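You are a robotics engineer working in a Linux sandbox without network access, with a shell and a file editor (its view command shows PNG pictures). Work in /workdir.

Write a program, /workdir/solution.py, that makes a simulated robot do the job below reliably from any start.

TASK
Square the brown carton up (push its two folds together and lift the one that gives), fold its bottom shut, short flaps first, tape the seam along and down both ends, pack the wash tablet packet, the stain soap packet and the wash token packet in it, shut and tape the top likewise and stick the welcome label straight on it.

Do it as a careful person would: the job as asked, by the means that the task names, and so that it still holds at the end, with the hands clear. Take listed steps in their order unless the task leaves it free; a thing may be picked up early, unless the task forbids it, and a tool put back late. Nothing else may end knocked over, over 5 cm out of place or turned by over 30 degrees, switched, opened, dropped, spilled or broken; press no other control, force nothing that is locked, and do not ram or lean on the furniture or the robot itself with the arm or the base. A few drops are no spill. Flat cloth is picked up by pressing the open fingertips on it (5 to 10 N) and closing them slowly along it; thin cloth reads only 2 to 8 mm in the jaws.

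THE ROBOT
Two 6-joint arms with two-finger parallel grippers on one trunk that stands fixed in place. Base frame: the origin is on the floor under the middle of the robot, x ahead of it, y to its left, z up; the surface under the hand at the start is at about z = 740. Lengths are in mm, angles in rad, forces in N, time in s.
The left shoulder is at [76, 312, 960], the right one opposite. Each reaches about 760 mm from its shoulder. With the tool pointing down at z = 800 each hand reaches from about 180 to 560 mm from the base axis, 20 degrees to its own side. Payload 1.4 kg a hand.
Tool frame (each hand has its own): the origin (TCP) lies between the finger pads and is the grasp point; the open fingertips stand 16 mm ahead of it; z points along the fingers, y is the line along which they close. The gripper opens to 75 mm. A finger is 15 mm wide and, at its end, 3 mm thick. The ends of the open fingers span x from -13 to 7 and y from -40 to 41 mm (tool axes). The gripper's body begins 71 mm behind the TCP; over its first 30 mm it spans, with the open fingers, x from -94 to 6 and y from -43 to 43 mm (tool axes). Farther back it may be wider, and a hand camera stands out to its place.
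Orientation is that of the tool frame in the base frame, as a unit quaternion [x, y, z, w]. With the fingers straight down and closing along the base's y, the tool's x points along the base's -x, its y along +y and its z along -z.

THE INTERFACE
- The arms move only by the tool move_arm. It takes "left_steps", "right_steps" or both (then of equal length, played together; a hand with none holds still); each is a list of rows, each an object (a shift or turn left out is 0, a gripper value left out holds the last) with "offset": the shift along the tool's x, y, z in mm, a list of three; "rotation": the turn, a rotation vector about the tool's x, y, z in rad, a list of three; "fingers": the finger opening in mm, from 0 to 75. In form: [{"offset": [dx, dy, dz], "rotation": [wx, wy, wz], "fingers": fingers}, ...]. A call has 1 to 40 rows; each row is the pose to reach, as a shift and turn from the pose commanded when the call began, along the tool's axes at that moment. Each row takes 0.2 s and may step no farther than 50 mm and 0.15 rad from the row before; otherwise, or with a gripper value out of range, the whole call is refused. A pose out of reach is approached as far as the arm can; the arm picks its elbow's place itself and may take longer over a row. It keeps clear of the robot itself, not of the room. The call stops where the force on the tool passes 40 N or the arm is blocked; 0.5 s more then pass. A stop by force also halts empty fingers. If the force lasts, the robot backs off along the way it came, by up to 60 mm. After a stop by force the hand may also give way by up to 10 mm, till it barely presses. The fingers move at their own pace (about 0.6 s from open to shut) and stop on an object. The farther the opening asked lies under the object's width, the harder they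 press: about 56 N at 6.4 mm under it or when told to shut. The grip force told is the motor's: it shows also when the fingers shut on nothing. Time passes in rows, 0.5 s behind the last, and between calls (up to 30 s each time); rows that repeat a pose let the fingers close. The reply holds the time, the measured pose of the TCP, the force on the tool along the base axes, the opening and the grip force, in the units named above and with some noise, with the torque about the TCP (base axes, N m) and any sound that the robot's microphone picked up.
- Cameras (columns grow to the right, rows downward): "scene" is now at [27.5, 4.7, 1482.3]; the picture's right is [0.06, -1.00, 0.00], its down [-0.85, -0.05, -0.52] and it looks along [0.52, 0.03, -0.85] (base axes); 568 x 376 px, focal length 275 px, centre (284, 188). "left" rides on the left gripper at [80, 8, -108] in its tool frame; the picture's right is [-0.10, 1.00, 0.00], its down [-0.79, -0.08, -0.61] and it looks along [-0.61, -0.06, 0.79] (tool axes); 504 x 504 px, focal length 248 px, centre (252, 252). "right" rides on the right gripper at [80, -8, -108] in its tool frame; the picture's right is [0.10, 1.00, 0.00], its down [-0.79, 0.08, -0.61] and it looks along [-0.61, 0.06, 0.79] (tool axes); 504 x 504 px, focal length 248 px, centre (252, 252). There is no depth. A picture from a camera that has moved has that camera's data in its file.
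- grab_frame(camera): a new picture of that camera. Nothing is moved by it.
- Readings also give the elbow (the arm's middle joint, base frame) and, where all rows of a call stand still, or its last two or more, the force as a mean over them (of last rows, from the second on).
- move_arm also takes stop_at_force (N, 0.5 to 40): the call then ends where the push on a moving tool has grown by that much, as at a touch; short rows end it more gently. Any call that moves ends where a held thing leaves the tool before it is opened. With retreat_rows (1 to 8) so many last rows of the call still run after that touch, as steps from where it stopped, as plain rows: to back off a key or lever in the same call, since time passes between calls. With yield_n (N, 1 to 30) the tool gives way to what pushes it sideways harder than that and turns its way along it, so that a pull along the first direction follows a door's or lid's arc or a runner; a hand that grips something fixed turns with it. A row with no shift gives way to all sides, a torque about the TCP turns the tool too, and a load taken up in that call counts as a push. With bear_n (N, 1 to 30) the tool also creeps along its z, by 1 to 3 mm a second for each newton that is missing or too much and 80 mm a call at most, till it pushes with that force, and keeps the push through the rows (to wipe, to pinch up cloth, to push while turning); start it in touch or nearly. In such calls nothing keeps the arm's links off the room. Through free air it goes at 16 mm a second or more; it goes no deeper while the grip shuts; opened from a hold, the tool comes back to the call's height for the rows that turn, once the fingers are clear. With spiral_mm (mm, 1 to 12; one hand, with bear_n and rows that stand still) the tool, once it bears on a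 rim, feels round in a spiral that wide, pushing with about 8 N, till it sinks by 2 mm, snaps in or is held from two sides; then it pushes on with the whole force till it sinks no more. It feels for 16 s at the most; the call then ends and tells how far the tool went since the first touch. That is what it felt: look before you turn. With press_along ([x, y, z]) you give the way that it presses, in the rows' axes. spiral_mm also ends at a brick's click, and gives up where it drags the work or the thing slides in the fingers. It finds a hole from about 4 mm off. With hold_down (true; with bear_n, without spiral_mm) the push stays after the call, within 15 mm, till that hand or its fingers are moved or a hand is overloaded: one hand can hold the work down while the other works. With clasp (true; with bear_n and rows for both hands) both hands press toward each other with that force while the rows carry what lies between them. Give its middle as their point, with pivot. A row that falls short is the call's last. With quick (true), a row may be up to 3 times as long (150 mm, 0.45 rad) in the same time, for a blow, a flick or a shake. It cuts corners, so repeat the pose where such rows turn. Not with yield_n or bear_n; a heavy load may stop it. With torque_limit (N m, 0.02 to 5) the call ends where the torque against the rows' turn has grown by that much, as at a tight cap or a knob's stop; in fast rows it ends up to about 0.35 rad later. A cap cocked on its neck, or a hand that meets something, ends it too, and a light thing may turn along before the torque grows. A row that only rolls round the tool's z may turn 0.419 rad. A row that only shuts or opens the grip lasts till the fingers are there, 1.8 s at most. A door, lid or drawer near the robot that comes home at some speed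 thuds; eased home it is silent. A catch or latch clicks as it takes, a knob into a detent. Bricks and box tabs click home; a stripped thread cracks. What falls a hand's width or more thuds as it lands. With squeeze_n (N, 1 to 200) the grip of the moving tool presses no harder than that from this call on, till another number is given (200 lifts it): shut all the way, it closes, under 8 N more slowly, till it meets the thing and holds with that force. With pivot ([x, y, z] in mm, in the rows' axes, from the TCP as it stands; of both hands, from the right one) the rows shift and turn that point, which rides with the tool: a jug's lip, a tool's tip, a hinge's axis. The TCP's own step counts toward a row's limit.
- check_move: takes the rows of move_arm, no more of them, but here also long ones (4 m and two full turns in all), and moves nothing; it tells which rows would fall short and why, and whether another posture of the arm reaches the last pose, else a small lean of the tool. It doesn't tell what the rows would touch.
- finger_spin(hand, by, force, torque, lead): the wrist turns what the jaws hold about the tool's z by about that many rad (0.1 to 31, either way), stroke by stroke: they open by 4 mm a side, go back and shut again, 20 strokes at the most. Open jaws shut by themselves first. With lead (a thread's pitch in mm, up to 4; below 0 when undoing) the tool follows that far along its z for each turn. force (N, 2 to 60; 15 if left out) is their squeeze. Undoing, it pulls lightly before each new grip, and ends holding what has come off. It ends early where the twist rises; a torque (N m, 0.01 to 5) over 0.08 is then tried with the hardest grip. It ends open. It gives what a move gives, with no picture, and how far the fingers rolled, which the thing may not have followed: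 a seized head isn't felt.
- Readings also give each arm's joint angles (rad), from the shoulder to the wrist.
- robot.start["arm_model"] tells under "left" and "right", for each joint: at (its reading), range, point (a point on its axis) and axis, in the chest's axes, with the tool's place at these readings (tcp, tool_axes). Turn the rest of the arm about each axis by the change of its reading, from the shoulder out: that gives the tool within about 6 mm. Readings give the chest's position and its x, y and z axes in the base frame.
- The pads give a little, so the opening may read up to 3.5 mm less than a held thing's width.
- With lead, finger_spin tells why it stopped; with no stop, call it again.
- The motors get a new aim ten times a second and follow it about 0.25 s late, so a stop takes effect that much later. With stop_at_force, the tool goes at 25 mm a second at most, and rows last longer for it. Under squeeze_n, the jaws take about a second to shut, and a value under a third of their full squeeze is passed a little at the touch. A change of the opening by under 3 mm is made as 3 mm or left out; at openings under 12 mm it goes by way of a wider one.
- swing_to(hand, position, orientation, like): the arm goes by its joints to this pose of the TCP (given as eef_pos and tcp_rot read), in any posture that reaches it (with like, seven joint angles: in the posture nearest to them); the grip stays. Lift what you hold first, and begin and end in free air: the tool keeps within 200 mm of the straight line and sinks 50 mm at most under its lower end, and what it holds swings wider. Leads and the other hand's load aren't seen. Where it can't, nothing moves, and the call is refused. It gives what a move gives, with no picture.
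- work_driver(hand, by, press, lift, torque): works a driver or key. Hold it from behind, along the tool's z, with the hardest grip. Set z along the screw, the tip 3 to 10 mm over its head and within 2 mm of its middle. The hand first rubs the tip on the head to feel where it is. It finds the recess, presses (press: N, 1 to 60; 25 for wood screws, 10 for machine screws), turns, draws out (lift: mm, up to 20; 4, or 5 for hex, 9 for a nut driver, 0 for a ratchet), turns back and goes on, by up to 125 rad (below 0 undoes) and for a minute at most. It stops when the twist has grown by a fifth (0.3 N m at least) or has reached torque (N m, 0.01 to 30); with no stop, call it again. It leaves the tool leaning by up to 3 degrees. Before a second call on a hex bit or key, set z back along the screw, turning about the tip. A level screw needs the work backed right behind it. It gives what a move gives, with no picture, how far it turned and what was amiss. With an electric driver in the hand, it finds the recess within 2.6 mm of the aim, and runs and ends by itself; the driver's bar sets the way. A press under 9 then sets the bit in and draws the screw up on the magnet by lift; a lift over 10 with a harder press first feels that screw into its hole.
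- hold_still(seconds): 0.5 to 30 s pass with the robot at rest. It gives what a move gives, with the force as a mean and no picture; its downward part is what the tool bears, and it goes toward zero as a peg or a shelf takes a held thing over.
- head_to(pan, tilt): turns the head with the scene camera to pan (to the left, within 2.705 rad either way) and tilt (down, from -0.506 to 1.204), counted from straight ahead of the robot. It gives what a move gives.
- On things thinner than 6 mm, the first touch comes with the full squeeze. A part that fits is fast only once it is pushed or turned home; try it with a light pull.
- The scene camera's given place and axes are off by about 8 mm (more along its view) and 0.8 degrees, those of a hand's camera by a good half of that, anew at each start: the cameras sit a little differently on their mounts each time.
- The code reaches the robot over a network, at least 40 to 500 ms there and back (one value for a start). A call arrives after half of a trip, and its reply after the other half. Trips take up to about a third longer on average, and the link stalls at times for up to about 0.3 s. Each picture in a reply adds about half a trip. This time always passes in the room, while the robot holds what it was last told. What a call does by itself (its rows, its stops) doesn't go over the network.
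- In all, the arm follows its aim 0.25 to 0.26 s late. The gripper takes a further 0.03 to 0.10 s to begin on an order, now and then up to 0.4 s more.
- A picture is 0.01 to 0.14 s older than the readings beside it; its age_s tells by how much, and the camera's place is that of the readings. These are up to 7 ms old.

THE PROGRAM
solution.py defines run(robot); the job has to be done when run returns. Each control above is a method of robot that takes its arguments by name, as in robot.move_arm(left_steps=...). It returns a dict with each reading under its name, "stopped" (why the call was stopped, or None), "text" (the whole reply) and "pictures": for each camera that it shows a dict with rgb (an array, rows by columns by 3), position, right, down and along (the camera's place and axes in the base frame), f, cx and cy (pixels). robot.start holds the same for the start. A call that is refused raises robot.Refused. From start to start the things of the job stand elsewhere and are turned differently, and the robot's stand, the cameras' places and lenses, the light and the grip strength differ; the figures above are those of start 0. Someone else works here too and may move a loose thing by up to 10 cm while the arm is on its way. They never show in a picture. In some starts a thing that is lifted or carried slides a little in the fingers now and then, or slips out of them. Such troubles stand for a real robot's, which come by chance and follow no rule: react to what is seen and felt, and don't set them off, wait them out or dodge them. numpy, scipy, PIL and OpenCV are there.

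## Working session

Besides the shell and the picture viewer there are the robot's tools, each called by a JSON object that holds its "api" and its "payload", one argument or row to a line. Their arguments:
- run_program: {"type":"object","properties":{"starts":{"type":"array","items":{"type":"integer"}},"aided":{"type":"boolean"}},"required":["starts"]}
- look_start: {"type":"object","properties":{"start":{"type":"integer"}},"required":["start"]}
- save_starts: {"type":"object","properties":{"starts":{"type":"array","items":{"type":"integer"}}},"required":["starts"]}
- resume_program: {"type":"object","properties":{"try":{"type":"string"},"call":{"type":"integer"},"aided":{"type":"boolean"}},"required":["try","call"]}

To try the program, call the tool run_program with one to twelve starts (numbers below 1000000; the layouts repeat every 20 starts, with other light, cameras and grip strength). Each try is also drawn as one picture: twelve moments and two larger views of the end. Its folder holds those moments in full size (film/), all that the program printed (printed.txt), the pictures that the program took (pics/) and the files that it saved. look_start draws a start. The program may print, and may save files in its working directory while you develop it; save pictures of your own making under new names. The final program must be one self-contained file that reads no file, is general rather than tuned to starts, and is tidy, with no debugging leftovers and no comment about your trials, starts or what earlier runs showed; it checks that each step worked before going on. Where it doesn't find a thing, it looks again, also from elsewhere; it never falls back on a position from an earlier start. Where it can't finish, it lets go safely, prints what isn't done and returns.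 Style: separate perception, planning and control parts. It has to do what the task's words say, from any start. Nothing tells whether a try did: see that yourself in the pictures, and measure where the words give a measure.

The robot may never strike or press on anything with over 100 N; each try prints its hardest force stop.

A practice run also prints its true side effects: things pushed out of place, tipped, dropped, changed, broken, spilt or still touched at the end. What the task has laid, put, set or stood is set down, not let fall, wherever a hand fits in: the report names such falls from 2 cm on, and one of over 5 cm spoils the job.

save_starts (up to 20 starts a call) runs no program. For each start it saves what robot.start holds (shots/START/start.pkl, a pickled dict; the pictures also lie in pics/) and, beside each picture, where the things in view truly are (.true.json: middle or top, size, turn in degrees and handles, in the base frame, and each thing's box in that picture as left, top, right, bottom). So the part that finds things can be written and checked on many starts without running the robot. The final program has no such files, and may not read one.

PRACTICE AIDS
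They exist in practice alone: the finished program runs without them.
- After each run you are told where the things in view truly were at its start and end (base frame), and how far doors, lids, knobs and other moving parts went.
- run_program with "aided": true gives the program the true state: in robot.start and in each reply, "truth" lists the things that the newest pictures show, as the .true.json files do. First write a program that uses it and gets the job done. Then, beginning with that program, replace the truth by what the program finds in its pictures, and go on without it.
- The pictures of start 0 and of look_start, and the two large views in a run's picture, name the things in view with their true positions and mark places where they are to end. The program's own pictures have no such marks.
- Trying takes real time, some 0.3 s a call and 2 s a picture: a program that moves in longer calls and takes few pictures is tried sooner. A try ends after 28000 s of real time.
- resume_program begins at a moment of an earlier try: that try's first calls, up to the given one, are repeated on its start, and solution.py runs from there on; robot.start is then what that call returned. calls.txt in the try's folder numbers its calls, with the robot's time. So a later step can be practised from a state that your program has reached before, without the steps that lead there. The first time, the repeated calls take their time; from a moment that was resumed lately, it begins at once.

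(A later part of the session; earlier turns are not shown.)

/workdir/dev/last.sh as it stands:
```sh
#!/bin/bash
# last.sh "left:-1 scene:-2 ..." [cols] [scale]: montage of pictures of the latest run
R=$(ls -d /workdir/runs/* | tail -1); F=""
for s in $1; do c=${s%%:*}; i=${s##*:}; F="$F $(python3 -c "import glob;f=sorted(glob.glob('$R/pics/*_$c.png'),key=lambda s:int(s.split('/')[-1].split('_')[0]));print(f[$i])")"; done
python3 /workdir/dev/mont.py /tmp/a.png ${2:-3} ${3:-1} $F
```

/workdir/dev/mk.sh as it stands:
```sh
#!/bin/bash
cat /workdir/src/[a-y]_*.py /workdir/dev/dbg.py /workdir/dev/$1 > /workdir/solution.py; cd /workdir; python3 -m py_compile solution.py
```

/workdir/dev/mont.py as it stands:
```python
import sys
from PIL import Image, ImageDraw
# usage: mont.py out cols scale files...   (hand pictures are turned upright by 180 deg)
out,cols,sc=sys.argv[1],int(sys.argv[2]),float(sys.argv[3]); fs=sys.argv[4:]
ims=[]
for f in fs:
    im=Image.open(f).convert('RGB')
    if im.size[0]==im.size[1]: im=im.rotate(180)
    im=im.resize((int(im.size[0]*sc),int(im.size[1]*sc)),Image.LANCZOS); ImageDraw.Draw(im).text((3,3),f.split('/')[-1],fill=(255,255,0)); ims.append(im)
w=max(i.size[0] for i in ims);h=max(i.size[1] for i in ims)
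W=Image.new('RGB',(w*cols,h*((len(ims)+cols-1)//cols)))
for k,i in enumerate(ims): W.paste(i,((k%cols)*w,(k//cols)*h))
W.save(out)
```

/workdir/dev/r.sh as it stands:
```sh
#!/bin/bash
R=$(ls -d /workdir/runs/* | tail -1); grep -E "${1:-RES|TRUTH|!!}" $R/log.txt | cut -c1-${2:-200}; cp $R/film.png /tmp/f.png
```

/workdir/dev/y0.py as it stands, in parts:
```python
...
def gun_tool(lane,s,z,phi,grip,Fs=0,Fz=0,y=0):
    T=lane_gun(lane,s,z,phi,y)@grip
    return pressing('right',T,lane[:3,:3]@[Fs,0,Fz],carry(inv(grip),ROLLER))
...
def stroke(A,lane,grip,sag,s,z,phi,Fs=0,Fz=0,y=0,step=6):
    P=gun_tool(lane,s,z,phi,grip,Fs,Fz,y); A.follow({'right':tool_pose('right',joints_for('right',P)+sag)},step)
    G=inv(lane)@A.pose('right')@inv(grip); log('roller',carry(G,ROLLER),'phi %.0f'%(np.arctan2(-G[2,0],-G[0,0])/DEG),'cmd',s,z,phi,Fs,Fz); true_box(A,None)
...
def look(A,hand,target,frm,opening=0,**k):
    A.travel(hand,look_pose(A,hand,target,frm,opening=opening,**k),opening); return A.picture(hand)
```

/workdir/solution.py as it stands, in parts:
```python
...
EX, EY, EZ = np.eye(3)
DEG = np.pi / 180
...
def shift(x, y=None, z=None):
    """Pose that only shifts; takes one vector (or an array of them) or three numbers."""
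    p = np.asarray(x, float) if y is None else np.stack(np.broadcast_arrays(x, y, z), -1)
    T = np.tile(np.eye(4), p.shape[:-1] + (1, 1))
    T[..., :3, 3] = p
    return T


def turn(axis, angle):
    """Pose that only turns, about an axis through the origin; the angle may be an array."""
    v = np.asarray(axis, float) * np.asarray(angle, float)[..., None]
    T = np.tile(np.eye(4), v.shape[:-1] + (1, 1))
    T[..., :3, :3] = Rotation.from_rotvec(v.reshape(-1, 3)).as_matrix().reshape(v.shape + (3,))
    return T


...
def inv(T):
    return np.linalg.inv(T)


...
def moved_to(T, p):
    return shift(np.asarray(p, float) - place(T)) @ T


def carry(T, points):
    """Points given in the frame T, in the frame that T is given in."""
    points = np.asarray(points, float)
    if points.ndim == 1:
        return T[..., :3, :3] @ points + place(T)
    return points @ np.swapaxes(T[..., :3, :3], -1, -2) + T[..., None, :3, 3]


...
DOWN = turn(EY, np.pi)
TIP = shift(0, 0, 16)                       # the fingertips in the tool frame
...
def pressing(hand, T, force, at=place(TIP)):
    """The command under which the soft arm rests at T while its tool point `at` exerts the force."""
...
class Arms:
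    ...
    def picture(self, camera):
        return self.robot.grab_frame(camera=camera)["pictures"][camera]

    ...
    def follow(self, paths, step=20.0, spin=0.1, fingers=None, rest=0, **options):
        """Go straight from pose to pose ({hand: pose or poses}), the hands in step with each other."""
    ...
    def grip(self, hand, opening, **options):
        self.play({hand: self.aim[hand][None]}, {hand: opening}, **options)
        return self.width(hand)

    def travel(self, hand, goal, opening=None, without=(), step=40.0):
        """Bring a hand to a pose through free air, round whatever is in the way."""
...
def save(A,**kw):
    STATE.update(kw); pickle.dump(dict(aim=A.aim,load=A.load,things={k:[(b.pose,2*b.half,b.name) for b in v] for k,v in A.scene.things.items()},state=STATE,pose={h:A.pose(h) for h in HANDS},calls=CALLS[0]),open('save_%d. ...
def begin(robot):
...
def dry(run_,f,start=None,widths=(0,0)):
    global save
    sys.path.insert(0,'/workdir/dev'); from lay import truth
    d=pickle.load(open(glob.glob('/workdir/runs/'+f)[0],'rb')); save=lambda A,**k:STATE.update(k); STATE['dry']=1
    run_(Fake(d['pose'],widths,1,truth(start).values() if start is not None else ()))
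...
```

{"api": "resume_program", "payload": {
  "try": "043_start8",
  "call": 200,
  "aided": true
}}

```text
start 8: the program ran to its end; ended at 362 s after 16 calls; force stops 0; side effects: wc gun is still touched; picture: runs/044_start8/film.png
truly, at the start (base frame, mm): brown carton middle [476.0, 97.0, 742.0], turned -90.0 degrees; wash tablet packet middle [575.0, 414.0, 758.0], turned -31.0 degrees; brown carton inside top [431.0, 97.0, 818.0], turned -90.0 degrees; stain soap packet middle [348.0, 355.0, 755.0], turned 94.0 degrees; wash token packet middle [683.0, 122.0, 755.0], turned -36.0 degrees; welcome label middle [590.0, -235.0, 815.0], turned -90.0 degrees; brown carton back bottom flap middle [387.0, -53.0, 751.0], turned to 0.0 degrees (shut 90.0, open 0.0); brown carton left bottom flap middle [391.0, 132.0, 748.0], turned to 0.0 degrees (shut 90.0, open 0.0); brown carton left wall middle [476.0, 132.0, 748.0], turned to 2.0 degrees (shut 90.0, open 0.0); brown carton front bottom flap middle [387.0, 97.0, 742.0], turned to 0.0 degrees (shut 90.0, open 0.0); brown carton back wall middle [476.0, -53.0, 751.0], turned to 178.0 degrees (shut 90.0, open 0.0); brown carton left top flap middle [561.0, 132.0, 748.0], turned to 0.0 degrees (shut 90.0, open 0.0); brown carton front top flap middle [565.0, 97.0, 742.0], turned to 0.0 degrees (shut 90.0, open 0.0); brown carton back top flap middle [564.0, -53.0, 751.0], turned to 0.0 degrees (shut 90.0, open 0.0)
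truly, at the end (base frame, mm): brown carton middle [400.0, 96.0, 866.0], turned 178.0 degrees; brown carton inside top [398.0, 20.0, 911.0], turned 178.0 degrees; stain soap packet middle [334.0, 328.0, 755.0], turned 95.0 degrees; wash token packet middle [683.0, 122.0, 755.0], turned -36.0 degrees; welcome label middle [590.0, -235.0, 815.0], turned -90.0 degrees; red tape gun middle [158.0, 25.0, 1052.0], turned -2.0 degrees; brown carton right bottom flap middle [321.0, 20.0, 913.0], turned to 90.9 degrees (shut 90.0, open 0.0); brown carton right wall middle [283.0, 23.0, 866.0], turned to 87.4 degrees (shut 90.0, open 0.0); brown carton front bottom flap middle [399.0, 58.0, 917.0], turned to 90.4 degrees (shut 90.0, open 0.0); brown carton right top flap middle [283.0, 23.0, 782.0], turned to -0.0 degrees (shut 90.0, open 0.0); brown carton front top flap middle [400.0, 96.0, 778.0], turned to 0.5 degrees (shut 90.0, open 0.0); brown carton back bottom flap middle [391.0, -19.0, 917.0], turned to 90.3 degrees (shut 90.0, open 0.0); brown carton left bottom flap middle [469.0, 19.0, 911.0], turned to 93.3 degrees (shut 90.0, open 0.0); brown carton back wall middle [389.0, -57.0, 866.0], turned to 92.6 degrees (shut 90.0, open 0.0)
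truly, parts that move: brown carton back bottom flap turns from 90 (shut) to 0 (open) degrees: 0 at the start, 0 to 90.4 on the way, 90.3 at the end; brown carton left bottom flap turns from 90 (shut) to 0 (open) degrees: 0 at the start, 0 to 93.3 on the way, 93.3 at the end; brown carton left wall turns from 90 (shut) to 0 (open) degrees: 2 at the start, 2 to 2 on the way, 2 at the end; brown carton front bottom flap turns from 90 (shut) to 0 (open) degrees: 0 at the start, 0 to 90.4 on the way, 90.4 at the end; brown carton back wall turns from 90 (shut) to 0 (open) degrees: 178 at the start, 92.6 to 178 on the way, 92.6 at the end; brown carton left top flap turns from 90 (shut) to 0 (open) degrees: 0 at the start, 0 to 0 on the way, 0 at the end; brown carton front top flap turns from 90 (shut) to 0 (open) degrees: 0 at the start, -1.7 to 0.5 on the way, 0.5 at the end; brown carton back top flap turns from 90 (shut) to 0 (open) degrees: 0 at the start, 0 to 0 on the way, 0 at the end
```

```bash
cd /workdir/dev; ./r.sh . 220; ./last.sh "left:0 left:1 left:2 left:3 left:4 left:5" 3 1
```

```text
resumed /workdir/runs/043_start8/save_200.pkl
gap -9.5272013554329
   #201 t335 r [ 433   46 1125] lag [-9  0  6] F [-1  1  2] w 21.8 m0.37  rip
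roller [-29.2   2.6  15.2] phi 83 cmd -50 14 80 0 -5
BOX [394.7  16.8 866.3] yaw 178.6 Z [  -0.    0. -100.] W 87 BB=90 FB=90 FT=-2 RB=91 
   #202 t338 l [305  25 929] lag [ 5 -1 -1] F [ 2 -3  0] w 50.0 m0.58 
   #203 t340 l [259  76 975] lag [4 0 0] F [-1  1 -1] w 50.0 m0.42 
BOX [394.7  18.8 866.4] yaw 178.6 Z [  -0.    0. -100.] W 87 BB=90 FB=90 RB=91 
look 0.588240355123467 64.34114620676553
   #205 t343 l [265 164 927] lag [2 0 0] F [-2 -1 -1] w 0.0 m0.59 
SAVED at call 206 044_start8
   #207 t349 r [ 320   46 1118] lag [ 8  1 30] F [ 2 -1  3] w 21.8 m0.56  rip, rip, rip
roller [33.8  2.7 13.4] phi 67 cmd 20 14 65 1 -6
BOX [394.8  19.6 866.4] yaw 178.8 Z [  -0.    0. -100.] W 87 BB=90 FB=90 RB=91 
   #208 t353 r [ 226   48 1097] lag [ 9  5 42] F [2 0 4] w 21.8 m0.53  rip, rip, rip
roller [80.2  3.  11.5] phi 51 cmd 70 14 50 1 -6
BOX [394.8  19.6 866.5] yaw 178.8 Z [  -0.    0. -100.] W 87 BB=90 FB=90 RB=91 
   #210 t356 r [ 182   48 1088] lag [ 8  5 44] F [-1 -1  5] w 21.8 m0.42  rip
roller [109.6   2.5  11.2] phi 46 cmd 100 14 45 1 -6
BOX [393.6  19.7 867.6] yaw 178.5 Z [   1.    0. -100.] W 87 BB=90 FB=90 RB=91 
SAVED at call 211 044_start8
   #212 t360 r [ 143   48 1069] lag [ -4  -1 -49] F [ 1  0 -3] w 21.8 m0.38 
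roller [153.5   9.9  -9.4] phi 48 cmd 135 14 45 1 0
BOX [394.6  19.7 866.4] yaw 178.4 Z [  -0.    0. -100.] W 87 BB=90 FB=90 RB=91 
   #214 t362 r [ 114   49 1078] lag [ -3   0 -41] F [ 1 -1 -4] w 21.8 m0.38 
roller [179.6   6.5   0.6] phi 47 cmd 165 14 45 1 0
BOX [394.6  19.7 866.4] yaw 178.4 Z [  -0.    0. -100.] W 87 BB=90 FB=90 RB=91 
SAVED at call 216 044_start8
```

View /tmp/a.png

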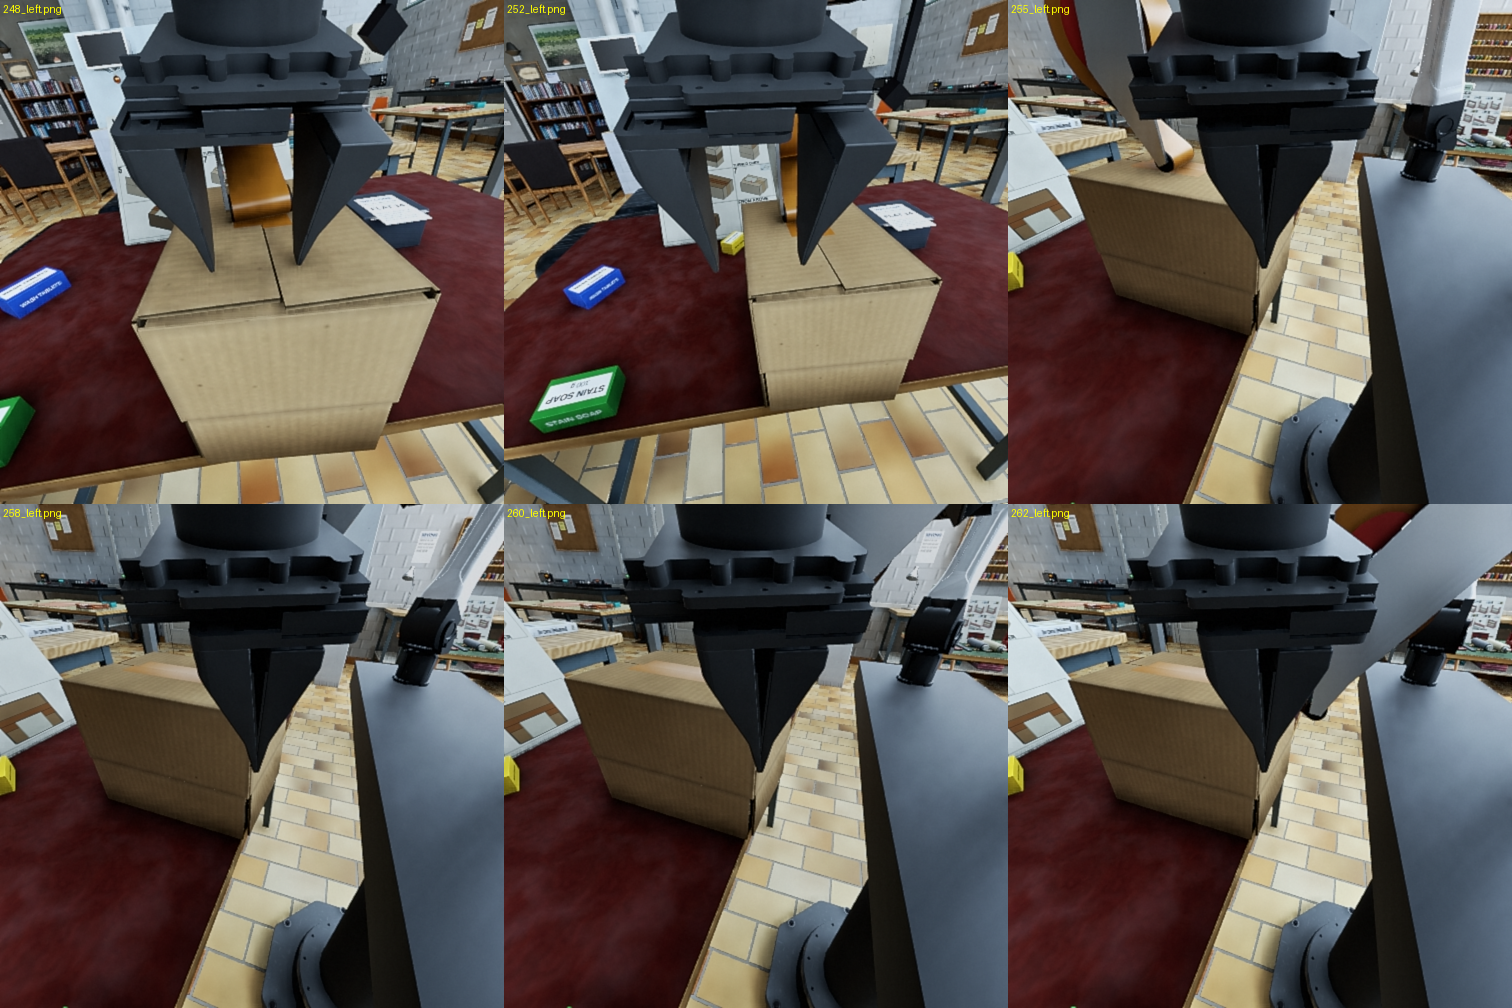

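```bash
cd /workdir/dev; python3 - <<'E'
import cv2,glob
f=sorted(glob.glob('/workdir/runs/044_start8/pics/*scene.png'))[-1]; a=cv2.imread(f)[130:376,180:460]; cv2.imwrite('/tmp/a.png',cv2.resize(a,None,fx=4,fy=4,interpolation=cv2.INTER_CUBIC))
E
tail -12 /workdir/runs/044_start8/calls.txt | cut -c1-200
```

```text
205 343.4 s move_arm
206 343.6 s grab_frame
207 349.1 s move_arm
208 353.3 s move_arm
209 353.5 s grab_frame
210 355.9 s move_arm
211 356.1 s grab_frame
212 359.6 s move_arm
213 359.8 s grab_frame
214 361.7 s move_arm
215 361.9 s grab_frame
216 362.3 s grab_frame
```

View /tmp/a.png

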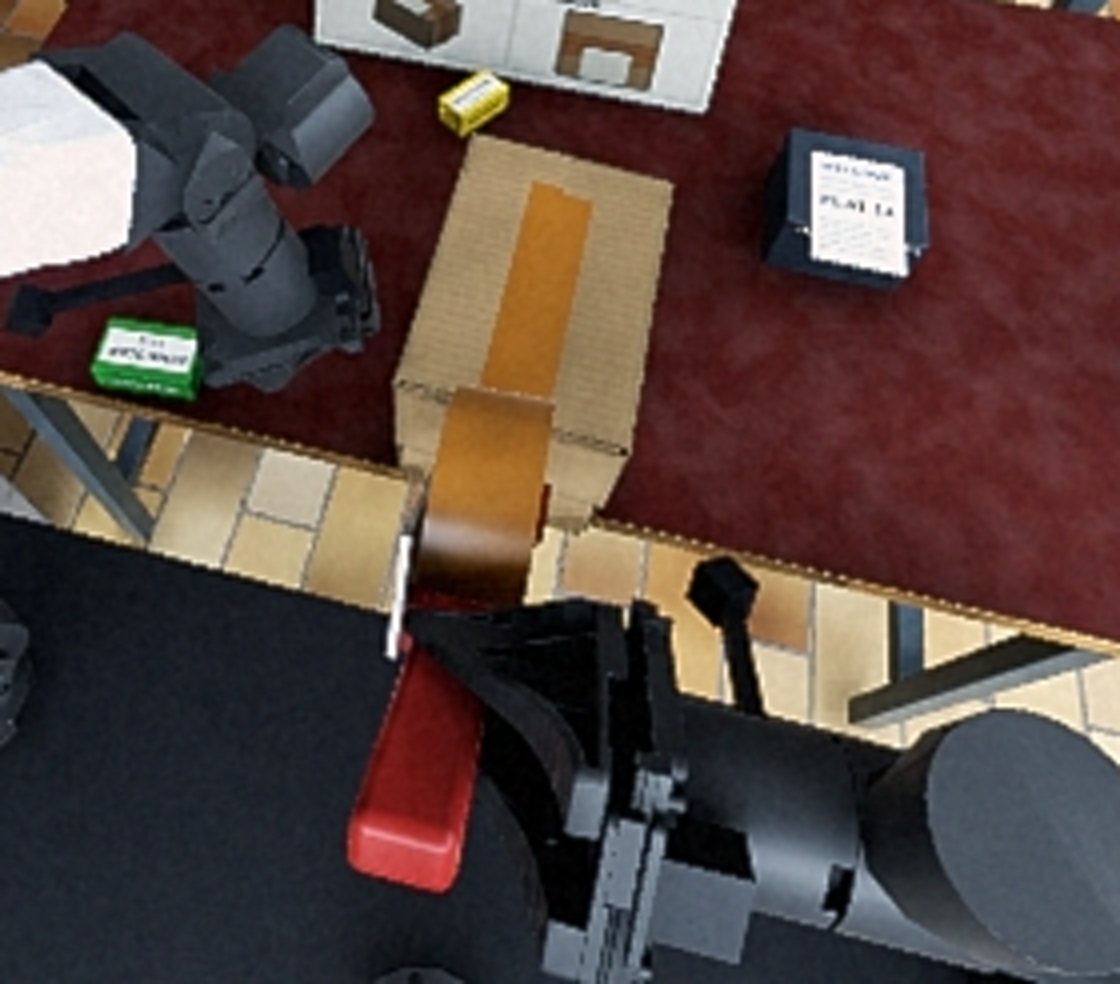

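```bash
cd /workdir/dev; cp y0.py x6.py; cat >> x6.py <<'E'
def run(robot):
    A=begin(robot); grip=STATE['grip']; lane=shift(3,8,4)@STATE['lane']; sag=STATE['sag']
    go=lambda *a,**k:stroke(A,lane,grip,sag,*a,**k)
    A.grip('left',75); A.picture('left')
    go(165,70,45,step=10); A.picture('left'); go(150,130,45,y=60,step=10); A.picture('left');A.picture('scene'); go(100,100,45,y=250,step=15); A.picture('left'); A.picture('scene')
    look(A,'left',carry(lane,[110,0,-20]),[-.7,.7,.5],dist=260,opening=75); save(A)
if __name__=='__main__': dry(run,'044*/save_216.pkl',8,(0,22))
E
./mk.sh x6.py; cd /tmp; python3 /workdir/solution.py | grep -E '!!|gap|look|Err|Trou'
```

```text
   !! margin right -1.1853492526084746 [-0.6, -0.36, 2.01, 2.72, 0.61, 2.59]
look 0.41542092315688306 45.90208841765191
```

{"api": "resume_program", "payload": {
  "try": "044_start8",
  "call": 216,
  "aided": true
}}

```text
start 8: the program ran to its end; ended at 375 s after 12 calls; force stops 0; side effects: wc gun is still touched; picture: runs/045_start8/film.png
truly, at the start (base frame, mm): brown carton middle [476.0, 97.0, 742.0], turned -90.0 degrees; wash tablet packet middle [575.0, 414.0, 758.0], turned -31.0 degrees; brown carton inside top [431.0, 97.0, 818.0], turned -90.0 degrees; stain soap packet middle [348.0, 355.0, 755.0], turned 94.0 degrees; wash token packet middle [683.0, 122.0, 755.0], turned -36.0 degrees; welcome label middle [590.0, -235.0, 815.0], turned -90.0 degrees; brown carton back bottom flap middle [387.0, -53.0, 751.0], turned to 0.0 degrees (shut 90.0, open 0.0); brown carton left bottom flap middle [391.0, 132.0, 748.0], turned to 0.0 degrees (shut 90.0, open 0.0); brown carton left wall middle [476.0, 132.0, 748.0], turned to 2.0 degrees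 (shut 90.0, open 0.0); brown carton front bottom flap middle [387.0, 97.0, 742.0], turned to 0.0 degrees (shut 90.0, open 0.0); brown carton back wall middle [476.0, -53.0, 751.0], turned to 178.0 degrees (shut 90.0, open 0.0); brown carton left top flap middle [561.0, 132.0, 748.0], turned to 0.0 degrees (shut 90.0, open 0.0); brown carton front top flap middle [565.0, 97.0, 742.0], turned to 0.0 degrees (shut 90.0, open 0.0); brown carton back top flap middle [564.0, -53.0, 751.0], turned to 0.0 degrees (shut 90.0, open 0.0)
truly, at the end (base frame, mm): brown carton middle [400.0, 96.0, 866.0], turned 178.0 degrees; wash tablet packet middle [575.0, 414.0, 758.0], turned -31.0 degrees; brown carton inside top [398.0, 20.0, 911.0], turned 178.0 degrees; stain soap packet middle [334.0, 328.0, 755.0], turned 95.0 degrees; wash token packet middle [683.0, 122.0, 755.0], turned -36.0 degrees; welcome label middle [590.0, -235.0, 815.0], turned -90.0 degrees; red tape gun middle [198.0, -139.0, 1159.0], turned -1.0 degrees; brown carton right wall middle [283.0, 23.0, 866.0], turned to 87.4 degrees (shut 90.0, open 0.0); brown carton right bottom flap middle [321.0, 20.0, 913.0], turned to 90.9 degrees (shut 90.0, open 0.0); brown carton front bottom flap middle [399.0, 58.0, 917.0], turned to 90.4 degrees (shut 90.0, open 0.0); brown carton right top flap middle [283.0, 23.0, 782.0], turned to -0.0 degrees (shut 90.0, open 0.0); brown carton back bottom flap middle [391.0, -19.0, 917.0], turned to 90.3 degrees (shut 90.0, open 0.0); brown carton front top flap middle [400.0, 96.0, 778.0], turned to 0.5 degrees (shut 90.0, open 0.0); brown carton back wall middle [389.0, -57.0, 866.0], turned to 92.6 degrees (shut 90.0, open 0.0); brown carton left bottom flap middle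 [469.0, 19.0, 911.0], turned to 93.3 degrees (shut 90.0, open 0.0)
truly, parts that move: brown carton back bottom flap turns from 90 (shut) to 0 (open) degrees: 0 at the start, 0 to 90.4 on the way, 90.3 at the end; brown carton left bottom flap turns from 90 (shut) to 0 (open) degrees: 0 at the start, 0 to 93.3 on the way, 93.3 at the end; brown carton left wall turns from 90 (shut) to 0 (open) degrees: 2 at the start, 2 to 2 on the way, 2 at the end; brown carton front bottom flap turns from 90 (shut) to 0 (open) degrees: 0 at the start, 0 to 90.4 on the way, 90.4 at the end; brown carton back wall turns from 90 (shut) to 0 (open) degrees: 178 at the start, 92.6 to 178 on the way, 92.6 at the end; brown carton left top flap turns from 90 (shut) to 0 (open) degrees: 0 at the start, 0 to 0 on the way, 0 at the end; brown carton front top flap turns from 90 (shut) to 0 (open) degrees: 0 at the start, -1.7 to 0.5 on the way, 0.5 at the end; brown carton back top flap turns from 90 (shut) to 0 (open) degrees: 0 at the start, 0 to 0 on the way, 0 at the end
```

```bash
cd /workdir/dev; ./r.sh '#|roller' 220; ./last.sh "left:1 left:2 left:3 left:-1 scene:-2 scene:-1" 3 1
```

```text
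   #217 t364 l [265 163 927] lag [ 2 -1  0] F [ 0 -1  0] w 75.1 m0.59 
   #219 t366 r [ 118   46 1132] lag [ -3   1 -44] F [ 1  2 -4] w 21.8 m0.58 
roller [173.4  10.8  56.4] phi 46 cmd 165 70 45 0 0
   #221 t369 r [ 129  -15 1191] lag [ -4   3 -42] F [ 0  0 -6] w 21.8 m0.62  snap
roller [161.8  71.1 115.3] phi 46 cmd 150 130 45 0 0
   #224 t372 r [ 159 -116 1183] lag [-24  80  12] F [ 0  0 -3] w 21.8 m0.00 right hand out of reach, approached as far as the arm can
roller [136.9 165.9 102.2] phi 49 cmd 100 100 45 0 0
   #227 t374 l [210 121 935] lag [ 0  0 -1] F [0 0 1] w 75.1 m0.42 
```

View /tmp/a.png

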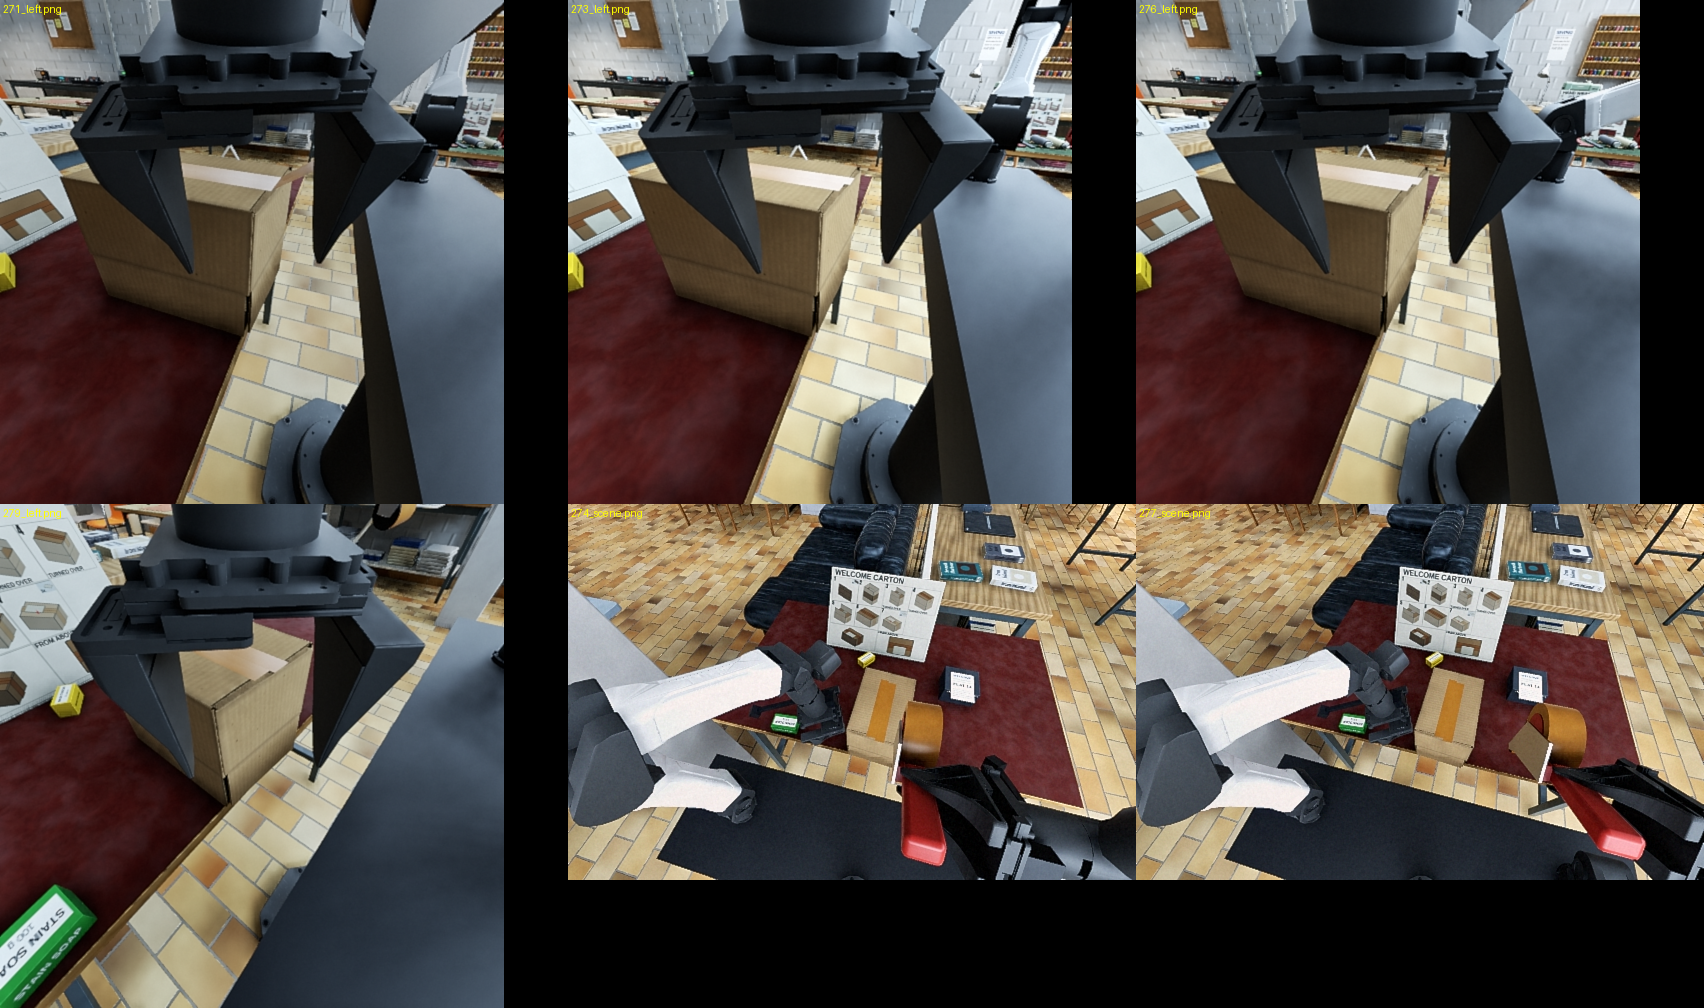

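```bash
cd /workdir/dev; cp y0.py x6.py; cat >> x6.py <<'E'
def run(robot):
    A=begin(robot); grip=STATE['grip']; lane=shift(3,8,4)@STATE['lane']; sag=STATE['sag']
    go=lambda *a,**k:stroke(A,lane,grip,sag,*a,**k)
    A.follow({'left':shift(-25,0,-25)@A.aim['left']},fingers={'left':75})
    go(110,14,45,0,-2); go(140,25,45); go(160,25,55); A.picture('left')
    for p in(70,80,90,100,110):
        go(165,25,p); A.picture('left')
        if any('sound' in k for k in A.reply): break
    go(185,45,90); A.picture('left'); A.picture('scene'); save(A)
if __name__=='__main__': dry(run,'044*/save_211.pkl',8,(0,22))
E
./mk.sh x6.py; cd /tmp; python3 /workdir/solution.py | grep -E '!!|gap|look|Err|Trou'
```

```text
(no output)
```

{"api": "resume_program", "payload": {
  "try": "044_start8",
  "call": 211,
  "aided": true
}}

```text
start 8: the program ran to its end; ended at 381 s after 18 calls; force stops 0; side effects: wc gun is still touched; picture: runs/046_start8/film.png
truly, at the start (base frame, mm): brown carton middle [476.0, 97.0, 742.0], turned -90.0 degrees; wash tablet packet middle [575.0, 414.0, 758.0], turned -31.0 degrees; brown carton inside top [431.0, 97.0, 818.0], turned -90.0 degrees; stain soap packet middle [348.0, 355.0, 755.0], turned 94.0 degrees; wash token packet middle [683.0, 122.0, 755.0], turned -36.0 degrees; welcome label middle [590.0, -235.0, 815.0], turned -90.0 degrees; brown carton back bottom flap middle [387.0, -53.0, 751.0], turned to 0.0 degrees (shut 90.0, open 0.0); brown carton left bottom flap middle [391.0, 132.0, 748.0], turned to 0.0 degrees (shut 90.0, open 0.0); brown carton left wall middle [476.0, 132.0, 748.0], turned to 2.0 degrees (shut 90.0, open 0.0); brown carton front bottom flap middle [387.0, 97.0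, 742.0], turned to 0.0 degrees (shut 90.0, open 0.0); brown carton back wall middle [476.0, -53.0, 751.0], turned to 178.0 degrees (shut 90.0, open 0.0); brown carton left top flap middle [561.0, 132.0, 748.0], turned to 0.0 degrees (shut 90.0, open 0.0); brown carton front top flap middle [565.0, 97.0, 742.0], turned to 0.0 degrees (shut 90.0, open 0.0); brown carton back top flap middle [564.0, -53.0, 751.0], turned to 0.0 degrees (shut 90.0, open 0.0)
truly, at the end (base frame, mm): brown carton middle [402.0, 96.0, 866.0], turned 179.0 degrees; wash tablet packet middle [575.0, 414.0, 758.0], turned -31.0 degrees; stain soap packet middle [334.0, 328.0, 755.0], turned 95.0 degrees; wash token packet middle [683.0, 122.0, 755.0], turned -36.0 degrees; welcome label middle [590.0, -235.0, 815.0], turned -90.0 degrees; red tape gun middle [250.0, 22.0, 1101.0], turned -59.0 degrees; brown carton right wall middle [285.0, 22.0, 866.0], turned to 87.4 degrees (shut 90.0, open 0.0); brown carton right bottom flap middle [323.0, 19.0, 913.0], turned to 90.9 degrees (shut 90.0, open 0.0); brown carton front bottom flap middle [401.0, 58.0, 917.0], turned to 90.4 degrees (shut 90.0, open 0.0); brown carton right top flap middle [285.0, 22.0, 782.0], turned to -0.0 degrees (shut 90.0, open 0.0); brown carton front top flap middle [402.0, 96.0, 778.0], turned to 0.4 degrees (shut 90.0, open 0.0); brown carton back bottom flap middle [393.0, -19.0, 917.0], turned to 90.3 degrees (shut 90.0, open 0.0)
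truly, parts that move: brown carton back bottom flap turns from 90 (shut) to 0 (open) degrees: 0 at the start, 0 to 90.4 on the way, 90.3 at the end; brown carton left bottom flap turns from 90 (shut) to 0 (open) degrees: 0 at the start, 0 to 0 on the way, 0 at the end; brown carton left wall turns from 90 (shut) to 0 (open) degrees: 2 at the start, 2 to 2 on the way, 2 at the end; brown carton front bottom flap turns from 90 (shut) to 0 (open) degrees: 0 at the start, 0 to 90.4 on the way, 90.4 at the end; brown carton back wall turns from 90 (shut) to 0 (open) degrees: 178 at the start, 92.6 to 178 on the way, 92.6 at the end; brown carton left top flap turns from 90 (shut) to 0 (open) degrees: 0 at the start, 0 to 0 on the way, 0 at the end; brown carton front top flap turns from 90 (shut) to 0 (open) degrees: 0 at the start, -1.7 to 0.4 on the way, 0.4 at the end; brown carton back top flap turns from 90 (shut) to 0 (open) degrees: 0 at the start, 0 to 0 on the way, 0 at the end
```

```bash
cd /workdir/dev; ./r.sh '#|roller' 220; cat > crop.py <<'E'
import cv2,glob,sys,numpy as np
# crop.py cam x0 y0 x1 y1 scale cols [first [last]]
cam=sys.argv[1]; x0,y0,x1,y1,sc,cols=map(float,sys.argv[2:8]); R=sorted(glob.glob('/workdir/runs/*'))[-1]
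F=sorted(glob.glob(R+'/pics/*_%s.png'%cam),key=lambda s:int(s.split('/')[-1].split('_')[0]))
if len(sys.argv)>8: F=F[int(sys.argv[8]):int(sys.argv[9]) if len(sys.argv)>9 else None]
I=[cv2.putText(cv2.resize(cv2.imread(f)[int(y0):int(y1),int(x0):int(x1)],None,fx=sc,fy=sc,interpolation=cv2.INTER_CUBIC),f.split('/')[-1],(3,12),0,.4,(0,255,255)) for f in F]; cols=int(cols)
I+=[I[0]*0]*(-len(I)%cols); cv2.imwrite('/tmp/a.png',np.vstack([np.hstack(I[i:i+cols]) for i in range(0,len(I),cols)]))
E
python3 crop.py left 170 90 350 270 2 4
```

```text
   #212 t357 l [242 164 902] lag [3 0 1] F [2 0 1] w 75.1 m0.69 
   #213 t360 r [ 175   48 1088] lag [ 0  0 -7] F [ 0  0 -2] w 21.8 m0.41 
roller [114.    3.5  13.7] phi 45 cmd 110 14 45 0 -2
   #214 t362 r [ 143   46 1084] lag [ -3  -1 -47] F [ 0 -2 -7] w 21.8 m0.41 
roller [150.2  10.6   7.5] phi 47 cmd 140 25 45 0 0
   #215 t364 r [ 150   46 1104] lag [ -4  -1 -44] F [-1 -1 -4] w 21.8 m0.50 
roller [170.4  10.7  11.5] phi 56 cmd 160 25 55 0 0
   #217 t366 r [ 190   45 1122] lag [ -4  -1 -40] F [-2  0 -4] w 21.8 m0.63 
roller [176.1  10.9  15.7] phi 71 cmd 165 25 70 0 0
   #219 t369 r [ 222   45 1128] lag [ -5  -1 -36] F [-1  0 -5] w 21.8 m0.71 
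roller [176.6   9.9  18.8] phi 81 cmd 165 25 80 0 0
   #221 t371 r [ 256   45 1131] lag [ -4  -2 -30] F [-1 -2 -5] w 21.8 m0.68 
roller [172.5   7.5  23.3] phi 90 cmd 165 25 90 0 0
   #223 t373 r [ 288   46 1126] lag [ -4  -1 -26] F [-4 -2 -6] w 21.8 m0.59 
roller [169.7   3.9  25.4] phi 99 cmd 165 25 100 0 0
   #225 t376 r [ 318   47 1116] lag [ -3   0 -22] F [-1 -1 -4] w 21.8 m0.52 
roller [167.    1.9  27.2] phi 108 cmd 165 25 110 0 0
   #227 t380 r [ 237   46 1153] lag [ -2   0 -28] F [ 0 -1 -4] w 21.8 m0.72 
roller [191.7   5.6  45.7] phi 90 cmd 185 45 90 0 0
```

View /tmp/a.png

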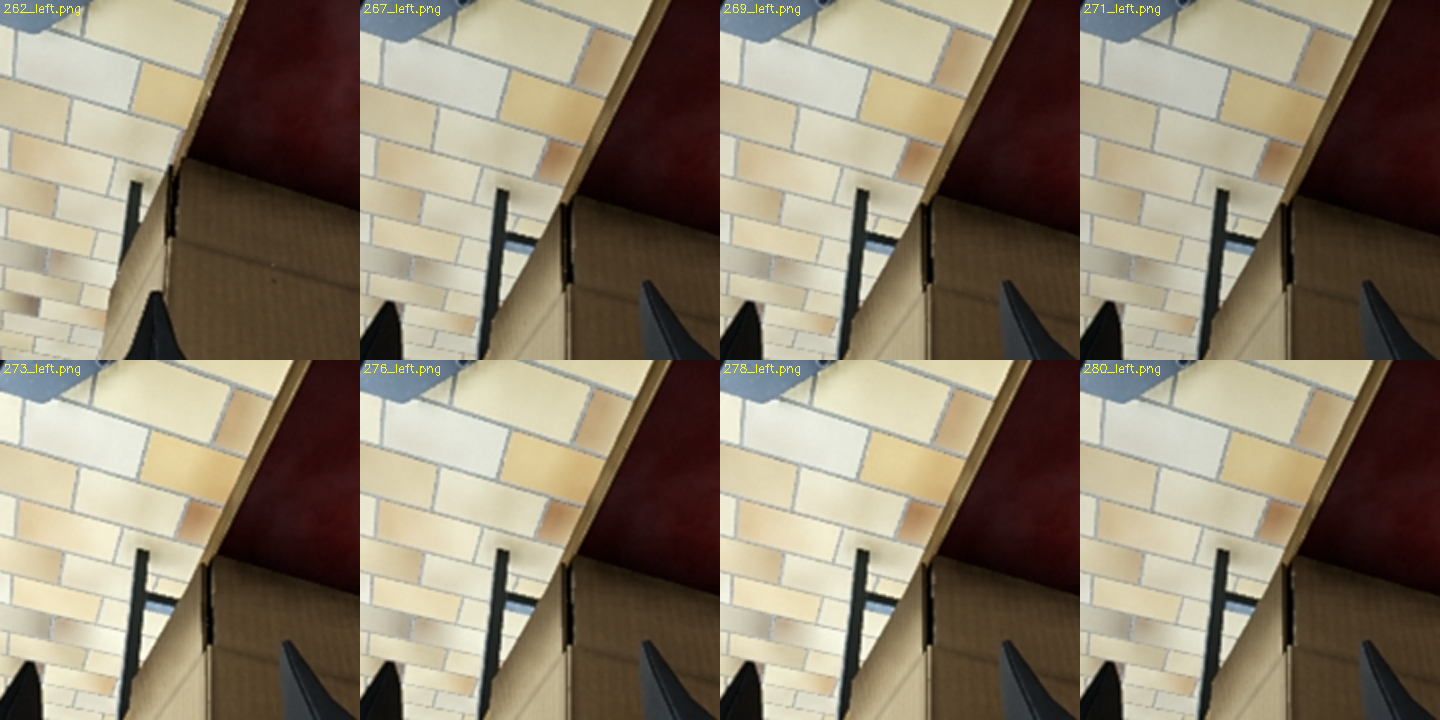

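```bash
cd /workdir/dev; sed -i 's/cv2.imread(f)\[/(cv2.imread(f) if cam=="scene" else cv2.imread(f)[::-1,::-1].copy())[/' crop.py; python3 crop.py left 170 50 350 230 2 4 1
```

```text
(no output)
```

View /tmp/a.png

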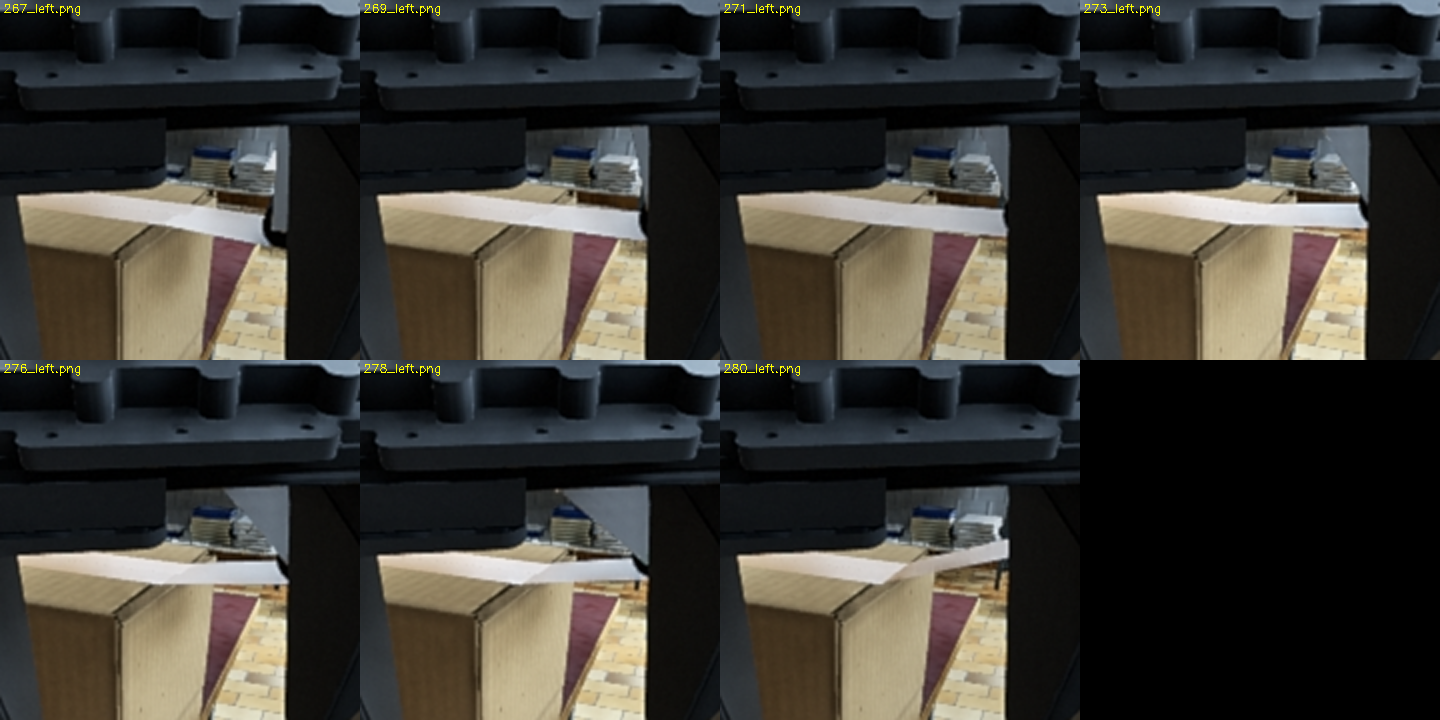

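```bash
cd /workdir/dev; cp y0.py x6.py; cat >> x6.py <<'E'
def run(robot):
    A=begin(robot); grip=STATE['grip']; L0=STATE['lane']; lane=shift(3,8,4)@L0; sag=STATE['sag']
    go=lambda *a,**k:stroke(A,lane,grip,sag,*a,**k)
    hold=lambda z,F=0:pressing('left',moved_to(L0@turn(EX,15*DEG)@turn(EY,15*DEG)@turn(EZ,np.pi)@DOWN,carry(L0,[30,-60,z]))@inv(TIP),[0,0,-F])
    A.travel('right',gun_tool(lane,-160,40,90,grip),step=25)
    A.travel('left',hold(40),0); A.follow({'left':hold(3)},8); A.follow({'left':hold(3,12)},6)
    go(-150,-55,97,y=10); go(-128,-55,97,y=10); 
    for F in(2,3,4,5): go(-126,-55,97,F,y=10)
    go(-126,-30,97,5,y=10); go(-126,-10,95,5,y=10); go(-126,2,95,3,1,y=10); go(-125,12,92,1,0,y=10); go(-120,16,85,0,-2,y=10); A.picture('left'); go(-110,14,80,0,-5,y=10); go(-90,14,80,0,-6,y=10); A.picture('left')
    A.follow({'left':[hold(5),hold(40)]},8); A.follow({'left':shift(-80,120,0)@hold(40)},15); go(-30,14,80,0,-6,y=10)
    look(A,'left',carry(lane,[-40,0,30]),[-.1,1,.15],dist=260,opening=75); save(A)
    for p in(90,100,110,120):
        go(-30,14+(p-85)*.5,p,0,-6,y=10); A.picture('left')
    go(-30,60,100,y=10); A.picture('left'); go(0,80,80,y=40); A.picture('left'); A.picture('scene')
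if __name__=='__main__': dry(run,'045*/save_228.pkl',8,(75,22))
E
ls ../runs/045*/; ./mk.sh x6.py; cd /tmp; python3 /workdir/solution.py | grep -E '!!|gap|look|Err|Trou'
```

```text
calls.txt
film
film.png
log.txt
pics
printed.txt
save_228.pkl
solution.py
   !! margin right -0.016476917425379545 [0.3, 0.99, 0.46, 0.13, 0.31, -0.01]
look 0.6154859064371251 42.24460011830963
```

{"api": "resume_program", "payload": {
  "try": "045_start8",
  "call": 228,
  "aided": true
}}

```text
start 8: the program crashed; ended at 379 s after 1 calls; force stops 0; side effects: wc gun is still touched; picture: runs/047_start8/film.png
truly, at the start (base frame, mm): brown carton middle [476.0, 97.0, 742.0], turned -90.0 degrees; wash tablet packet middle [575.0, 414.0, 758.0], turned -31.0 degrees; brown carton inside top [431.0, 97.0, 818.0], turned -90.0 degrees; stain soap packet middle [348.0, 355.0, 755.0], turned 94.0 degrees; wash token packet middle [683.0, 122.0, 755.0], turned -36.0 degrees; welcome label middle [590.0, -235.0, 815.0], turned -90.0 degrees; brown carton back bottom flap middle [387.0, -53.0, 751.0], turned to 0.0 degrees (shut 90.0, open 0.0); brown carton left bottom flap middle [391.0, 132.0, 748.0], turned to 0.0 degrees (shut 90.0, open 0.0); brown carton left wall middle [476.0, 132.0, 748.0], turned to 2.0 degrees (shut 90.0, open 0.0); brown carton front bottom flap middle [387.0, 97.0, 742.0], turned to 0.0 degrees (shut 90.0, open 0.0); brown carton back wall middle [476.0, -53.0, 751.0], turned to 178.0 degrees (shut 90.0, open 0.0); brown carton left top flap middle [561.0, 132.0, 748.0], turned to 0.0 degrees (shut 90.0, open 0.0); brown carton front top flap middle [565.0, 97.0, 742.0], turned to 0.0 degrees (shut 90.0, open 0.0); brown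 carton back top flap middle [564.0, -53.0, 751.0], turned to 0.0 degrees (shut 90.0, open 0.0)
truly, at the end (base frame, mm): brown carton middle [400.0, 96.0, 866.0], turned 178.0 degrees; wash tablet packet middle [575.0, 414.0, 758.0], turned -31.0 degrees; brown carton inside top [398.0, 20.0, 911.0], turned 178.0 degrees; stain soap packet middle [334.0, 328.0, 755.0], turned 95.0 degrees; wash token packet middle [683.0, 122.0, 755.0], turned -36.0 degrees; welcome label middle [590.0, -235.0, 815.0], turned -90.0 degrees; red tape gun middle [533.0, -37.0, 1240.0], turned -8.0 degrees; brown carton right wall middle [283.0, 23.0, 866.0], turned to 87.4 degrees (shut 90.0, open 0.0); brown carton right bottom flap middle [321.0, 20.0, 913.0], turned to 90.9 degrees (shut 90.0, open 0.0); brown carton front bottom flap middle [399.0, 58.0, 917.0], turned to 90.4 degrees (shut 90.0, open 0.0); brown carton right top flap middle [283.0, 23.0, 782.0], turned to -0.0 degrees (shut 90.0, open 0.0); brown carton back bottom flap middle [391.0, -19.0, 917.0], turned to 90.3 degrees (shut 90.0, open 0.0); brown carton front top flap middle [400.0, 96.0, 778.0], turned to 0.5 degrees (shut 90.0, open 0.0); brown carton back wall middle [389.0, -57.0, 866.0], turned to 92.6 degrees (shut 90.0, open 0.0); brown carton left bottom flap middle [469.0, 19.0, 911.0], turned to 93.3 degrees (shut 90.0, open 0.0)
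truly, parts that move: brown carton back bottom flap turns from 90 (shut) to 0 (open) degrees: 0 at the start, 0 to 90.3 on the way, 90.3 at the end; brown carton left bottom flap turns from 90 (shut) to 0 (open) degrees: 0 at the start, 0 to 93.3 on the way, 93.3 at the end; brown carton left wall turns from 90 (shut) to 0 (open) degrees: 2 at the start, 2 to 2 on the way, 2 at the end; brown carton front bottom flap turns from 90 (shut) to 0 (open) degrees: 0 at the start, 0 to 90.4 on the way, 90.4 at the end; brown carton back wall turns from 90 (shut) to 0 (open) degrees: 178 at the start, 92.6 to 178 on the way, 92.6 at the end; brown carton left top flap turns from 90 (shut) to 0 (open) degrees: 0 at the start, 0 to 0 on the way, 0 at the end; brown carton front top flap turns from 90 (shut) to 0 (open) degrees: 0 at the start, 0 to 0.5 on the way, 0.5 at the end; brown carton back top flap turns from 90 (shut) to 0 (open) degrees: 0 at the start, 0 to 0 on the way, 0 at the end
Traceback (most recent call last):
  File "solution.py", line 706, in run
    A.travel('right',gun_tool(lane,-160,40,90,grip),step=25)
    ~~~~~~~~^^^^^^^^^^^^^^^^^^^^^^^^^^^^^^^^^^^^^^^^^^^^^^^^
  File "solution.py", line 496, in travel
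    raise Trouble("the %s arm was stopped on its way: %s" % (hand, self.halted))
<run_path>.Trouble: the right arm was stopped on its way: right hand out of reach, approached as far as the arm can
```

```bash
cd /workdir/dev; ./r.sh '#|roller' 220;  python3 crop.py left 130 60 390 300 1.45 4 1
```

```text
   #229 t379 r [ 509  -12 1286] lag [-80 -56 138] F [-2  0 -5] w 21.8 m-0.07 right hand out of reach, approached as far as the arm canTraceback (most recent call last):
  File "/workdir/dev/crop.py", line 7, in <module>
    I+=[I[0]*0]*(-len(I)%cols); cv2.imwrite('/tmp/a.png',np.vstack([np.hstack(I[i:i+cols]) for i in range(0,len(I),cols)]))
        ~^^^
IndexError: list index out of range
```

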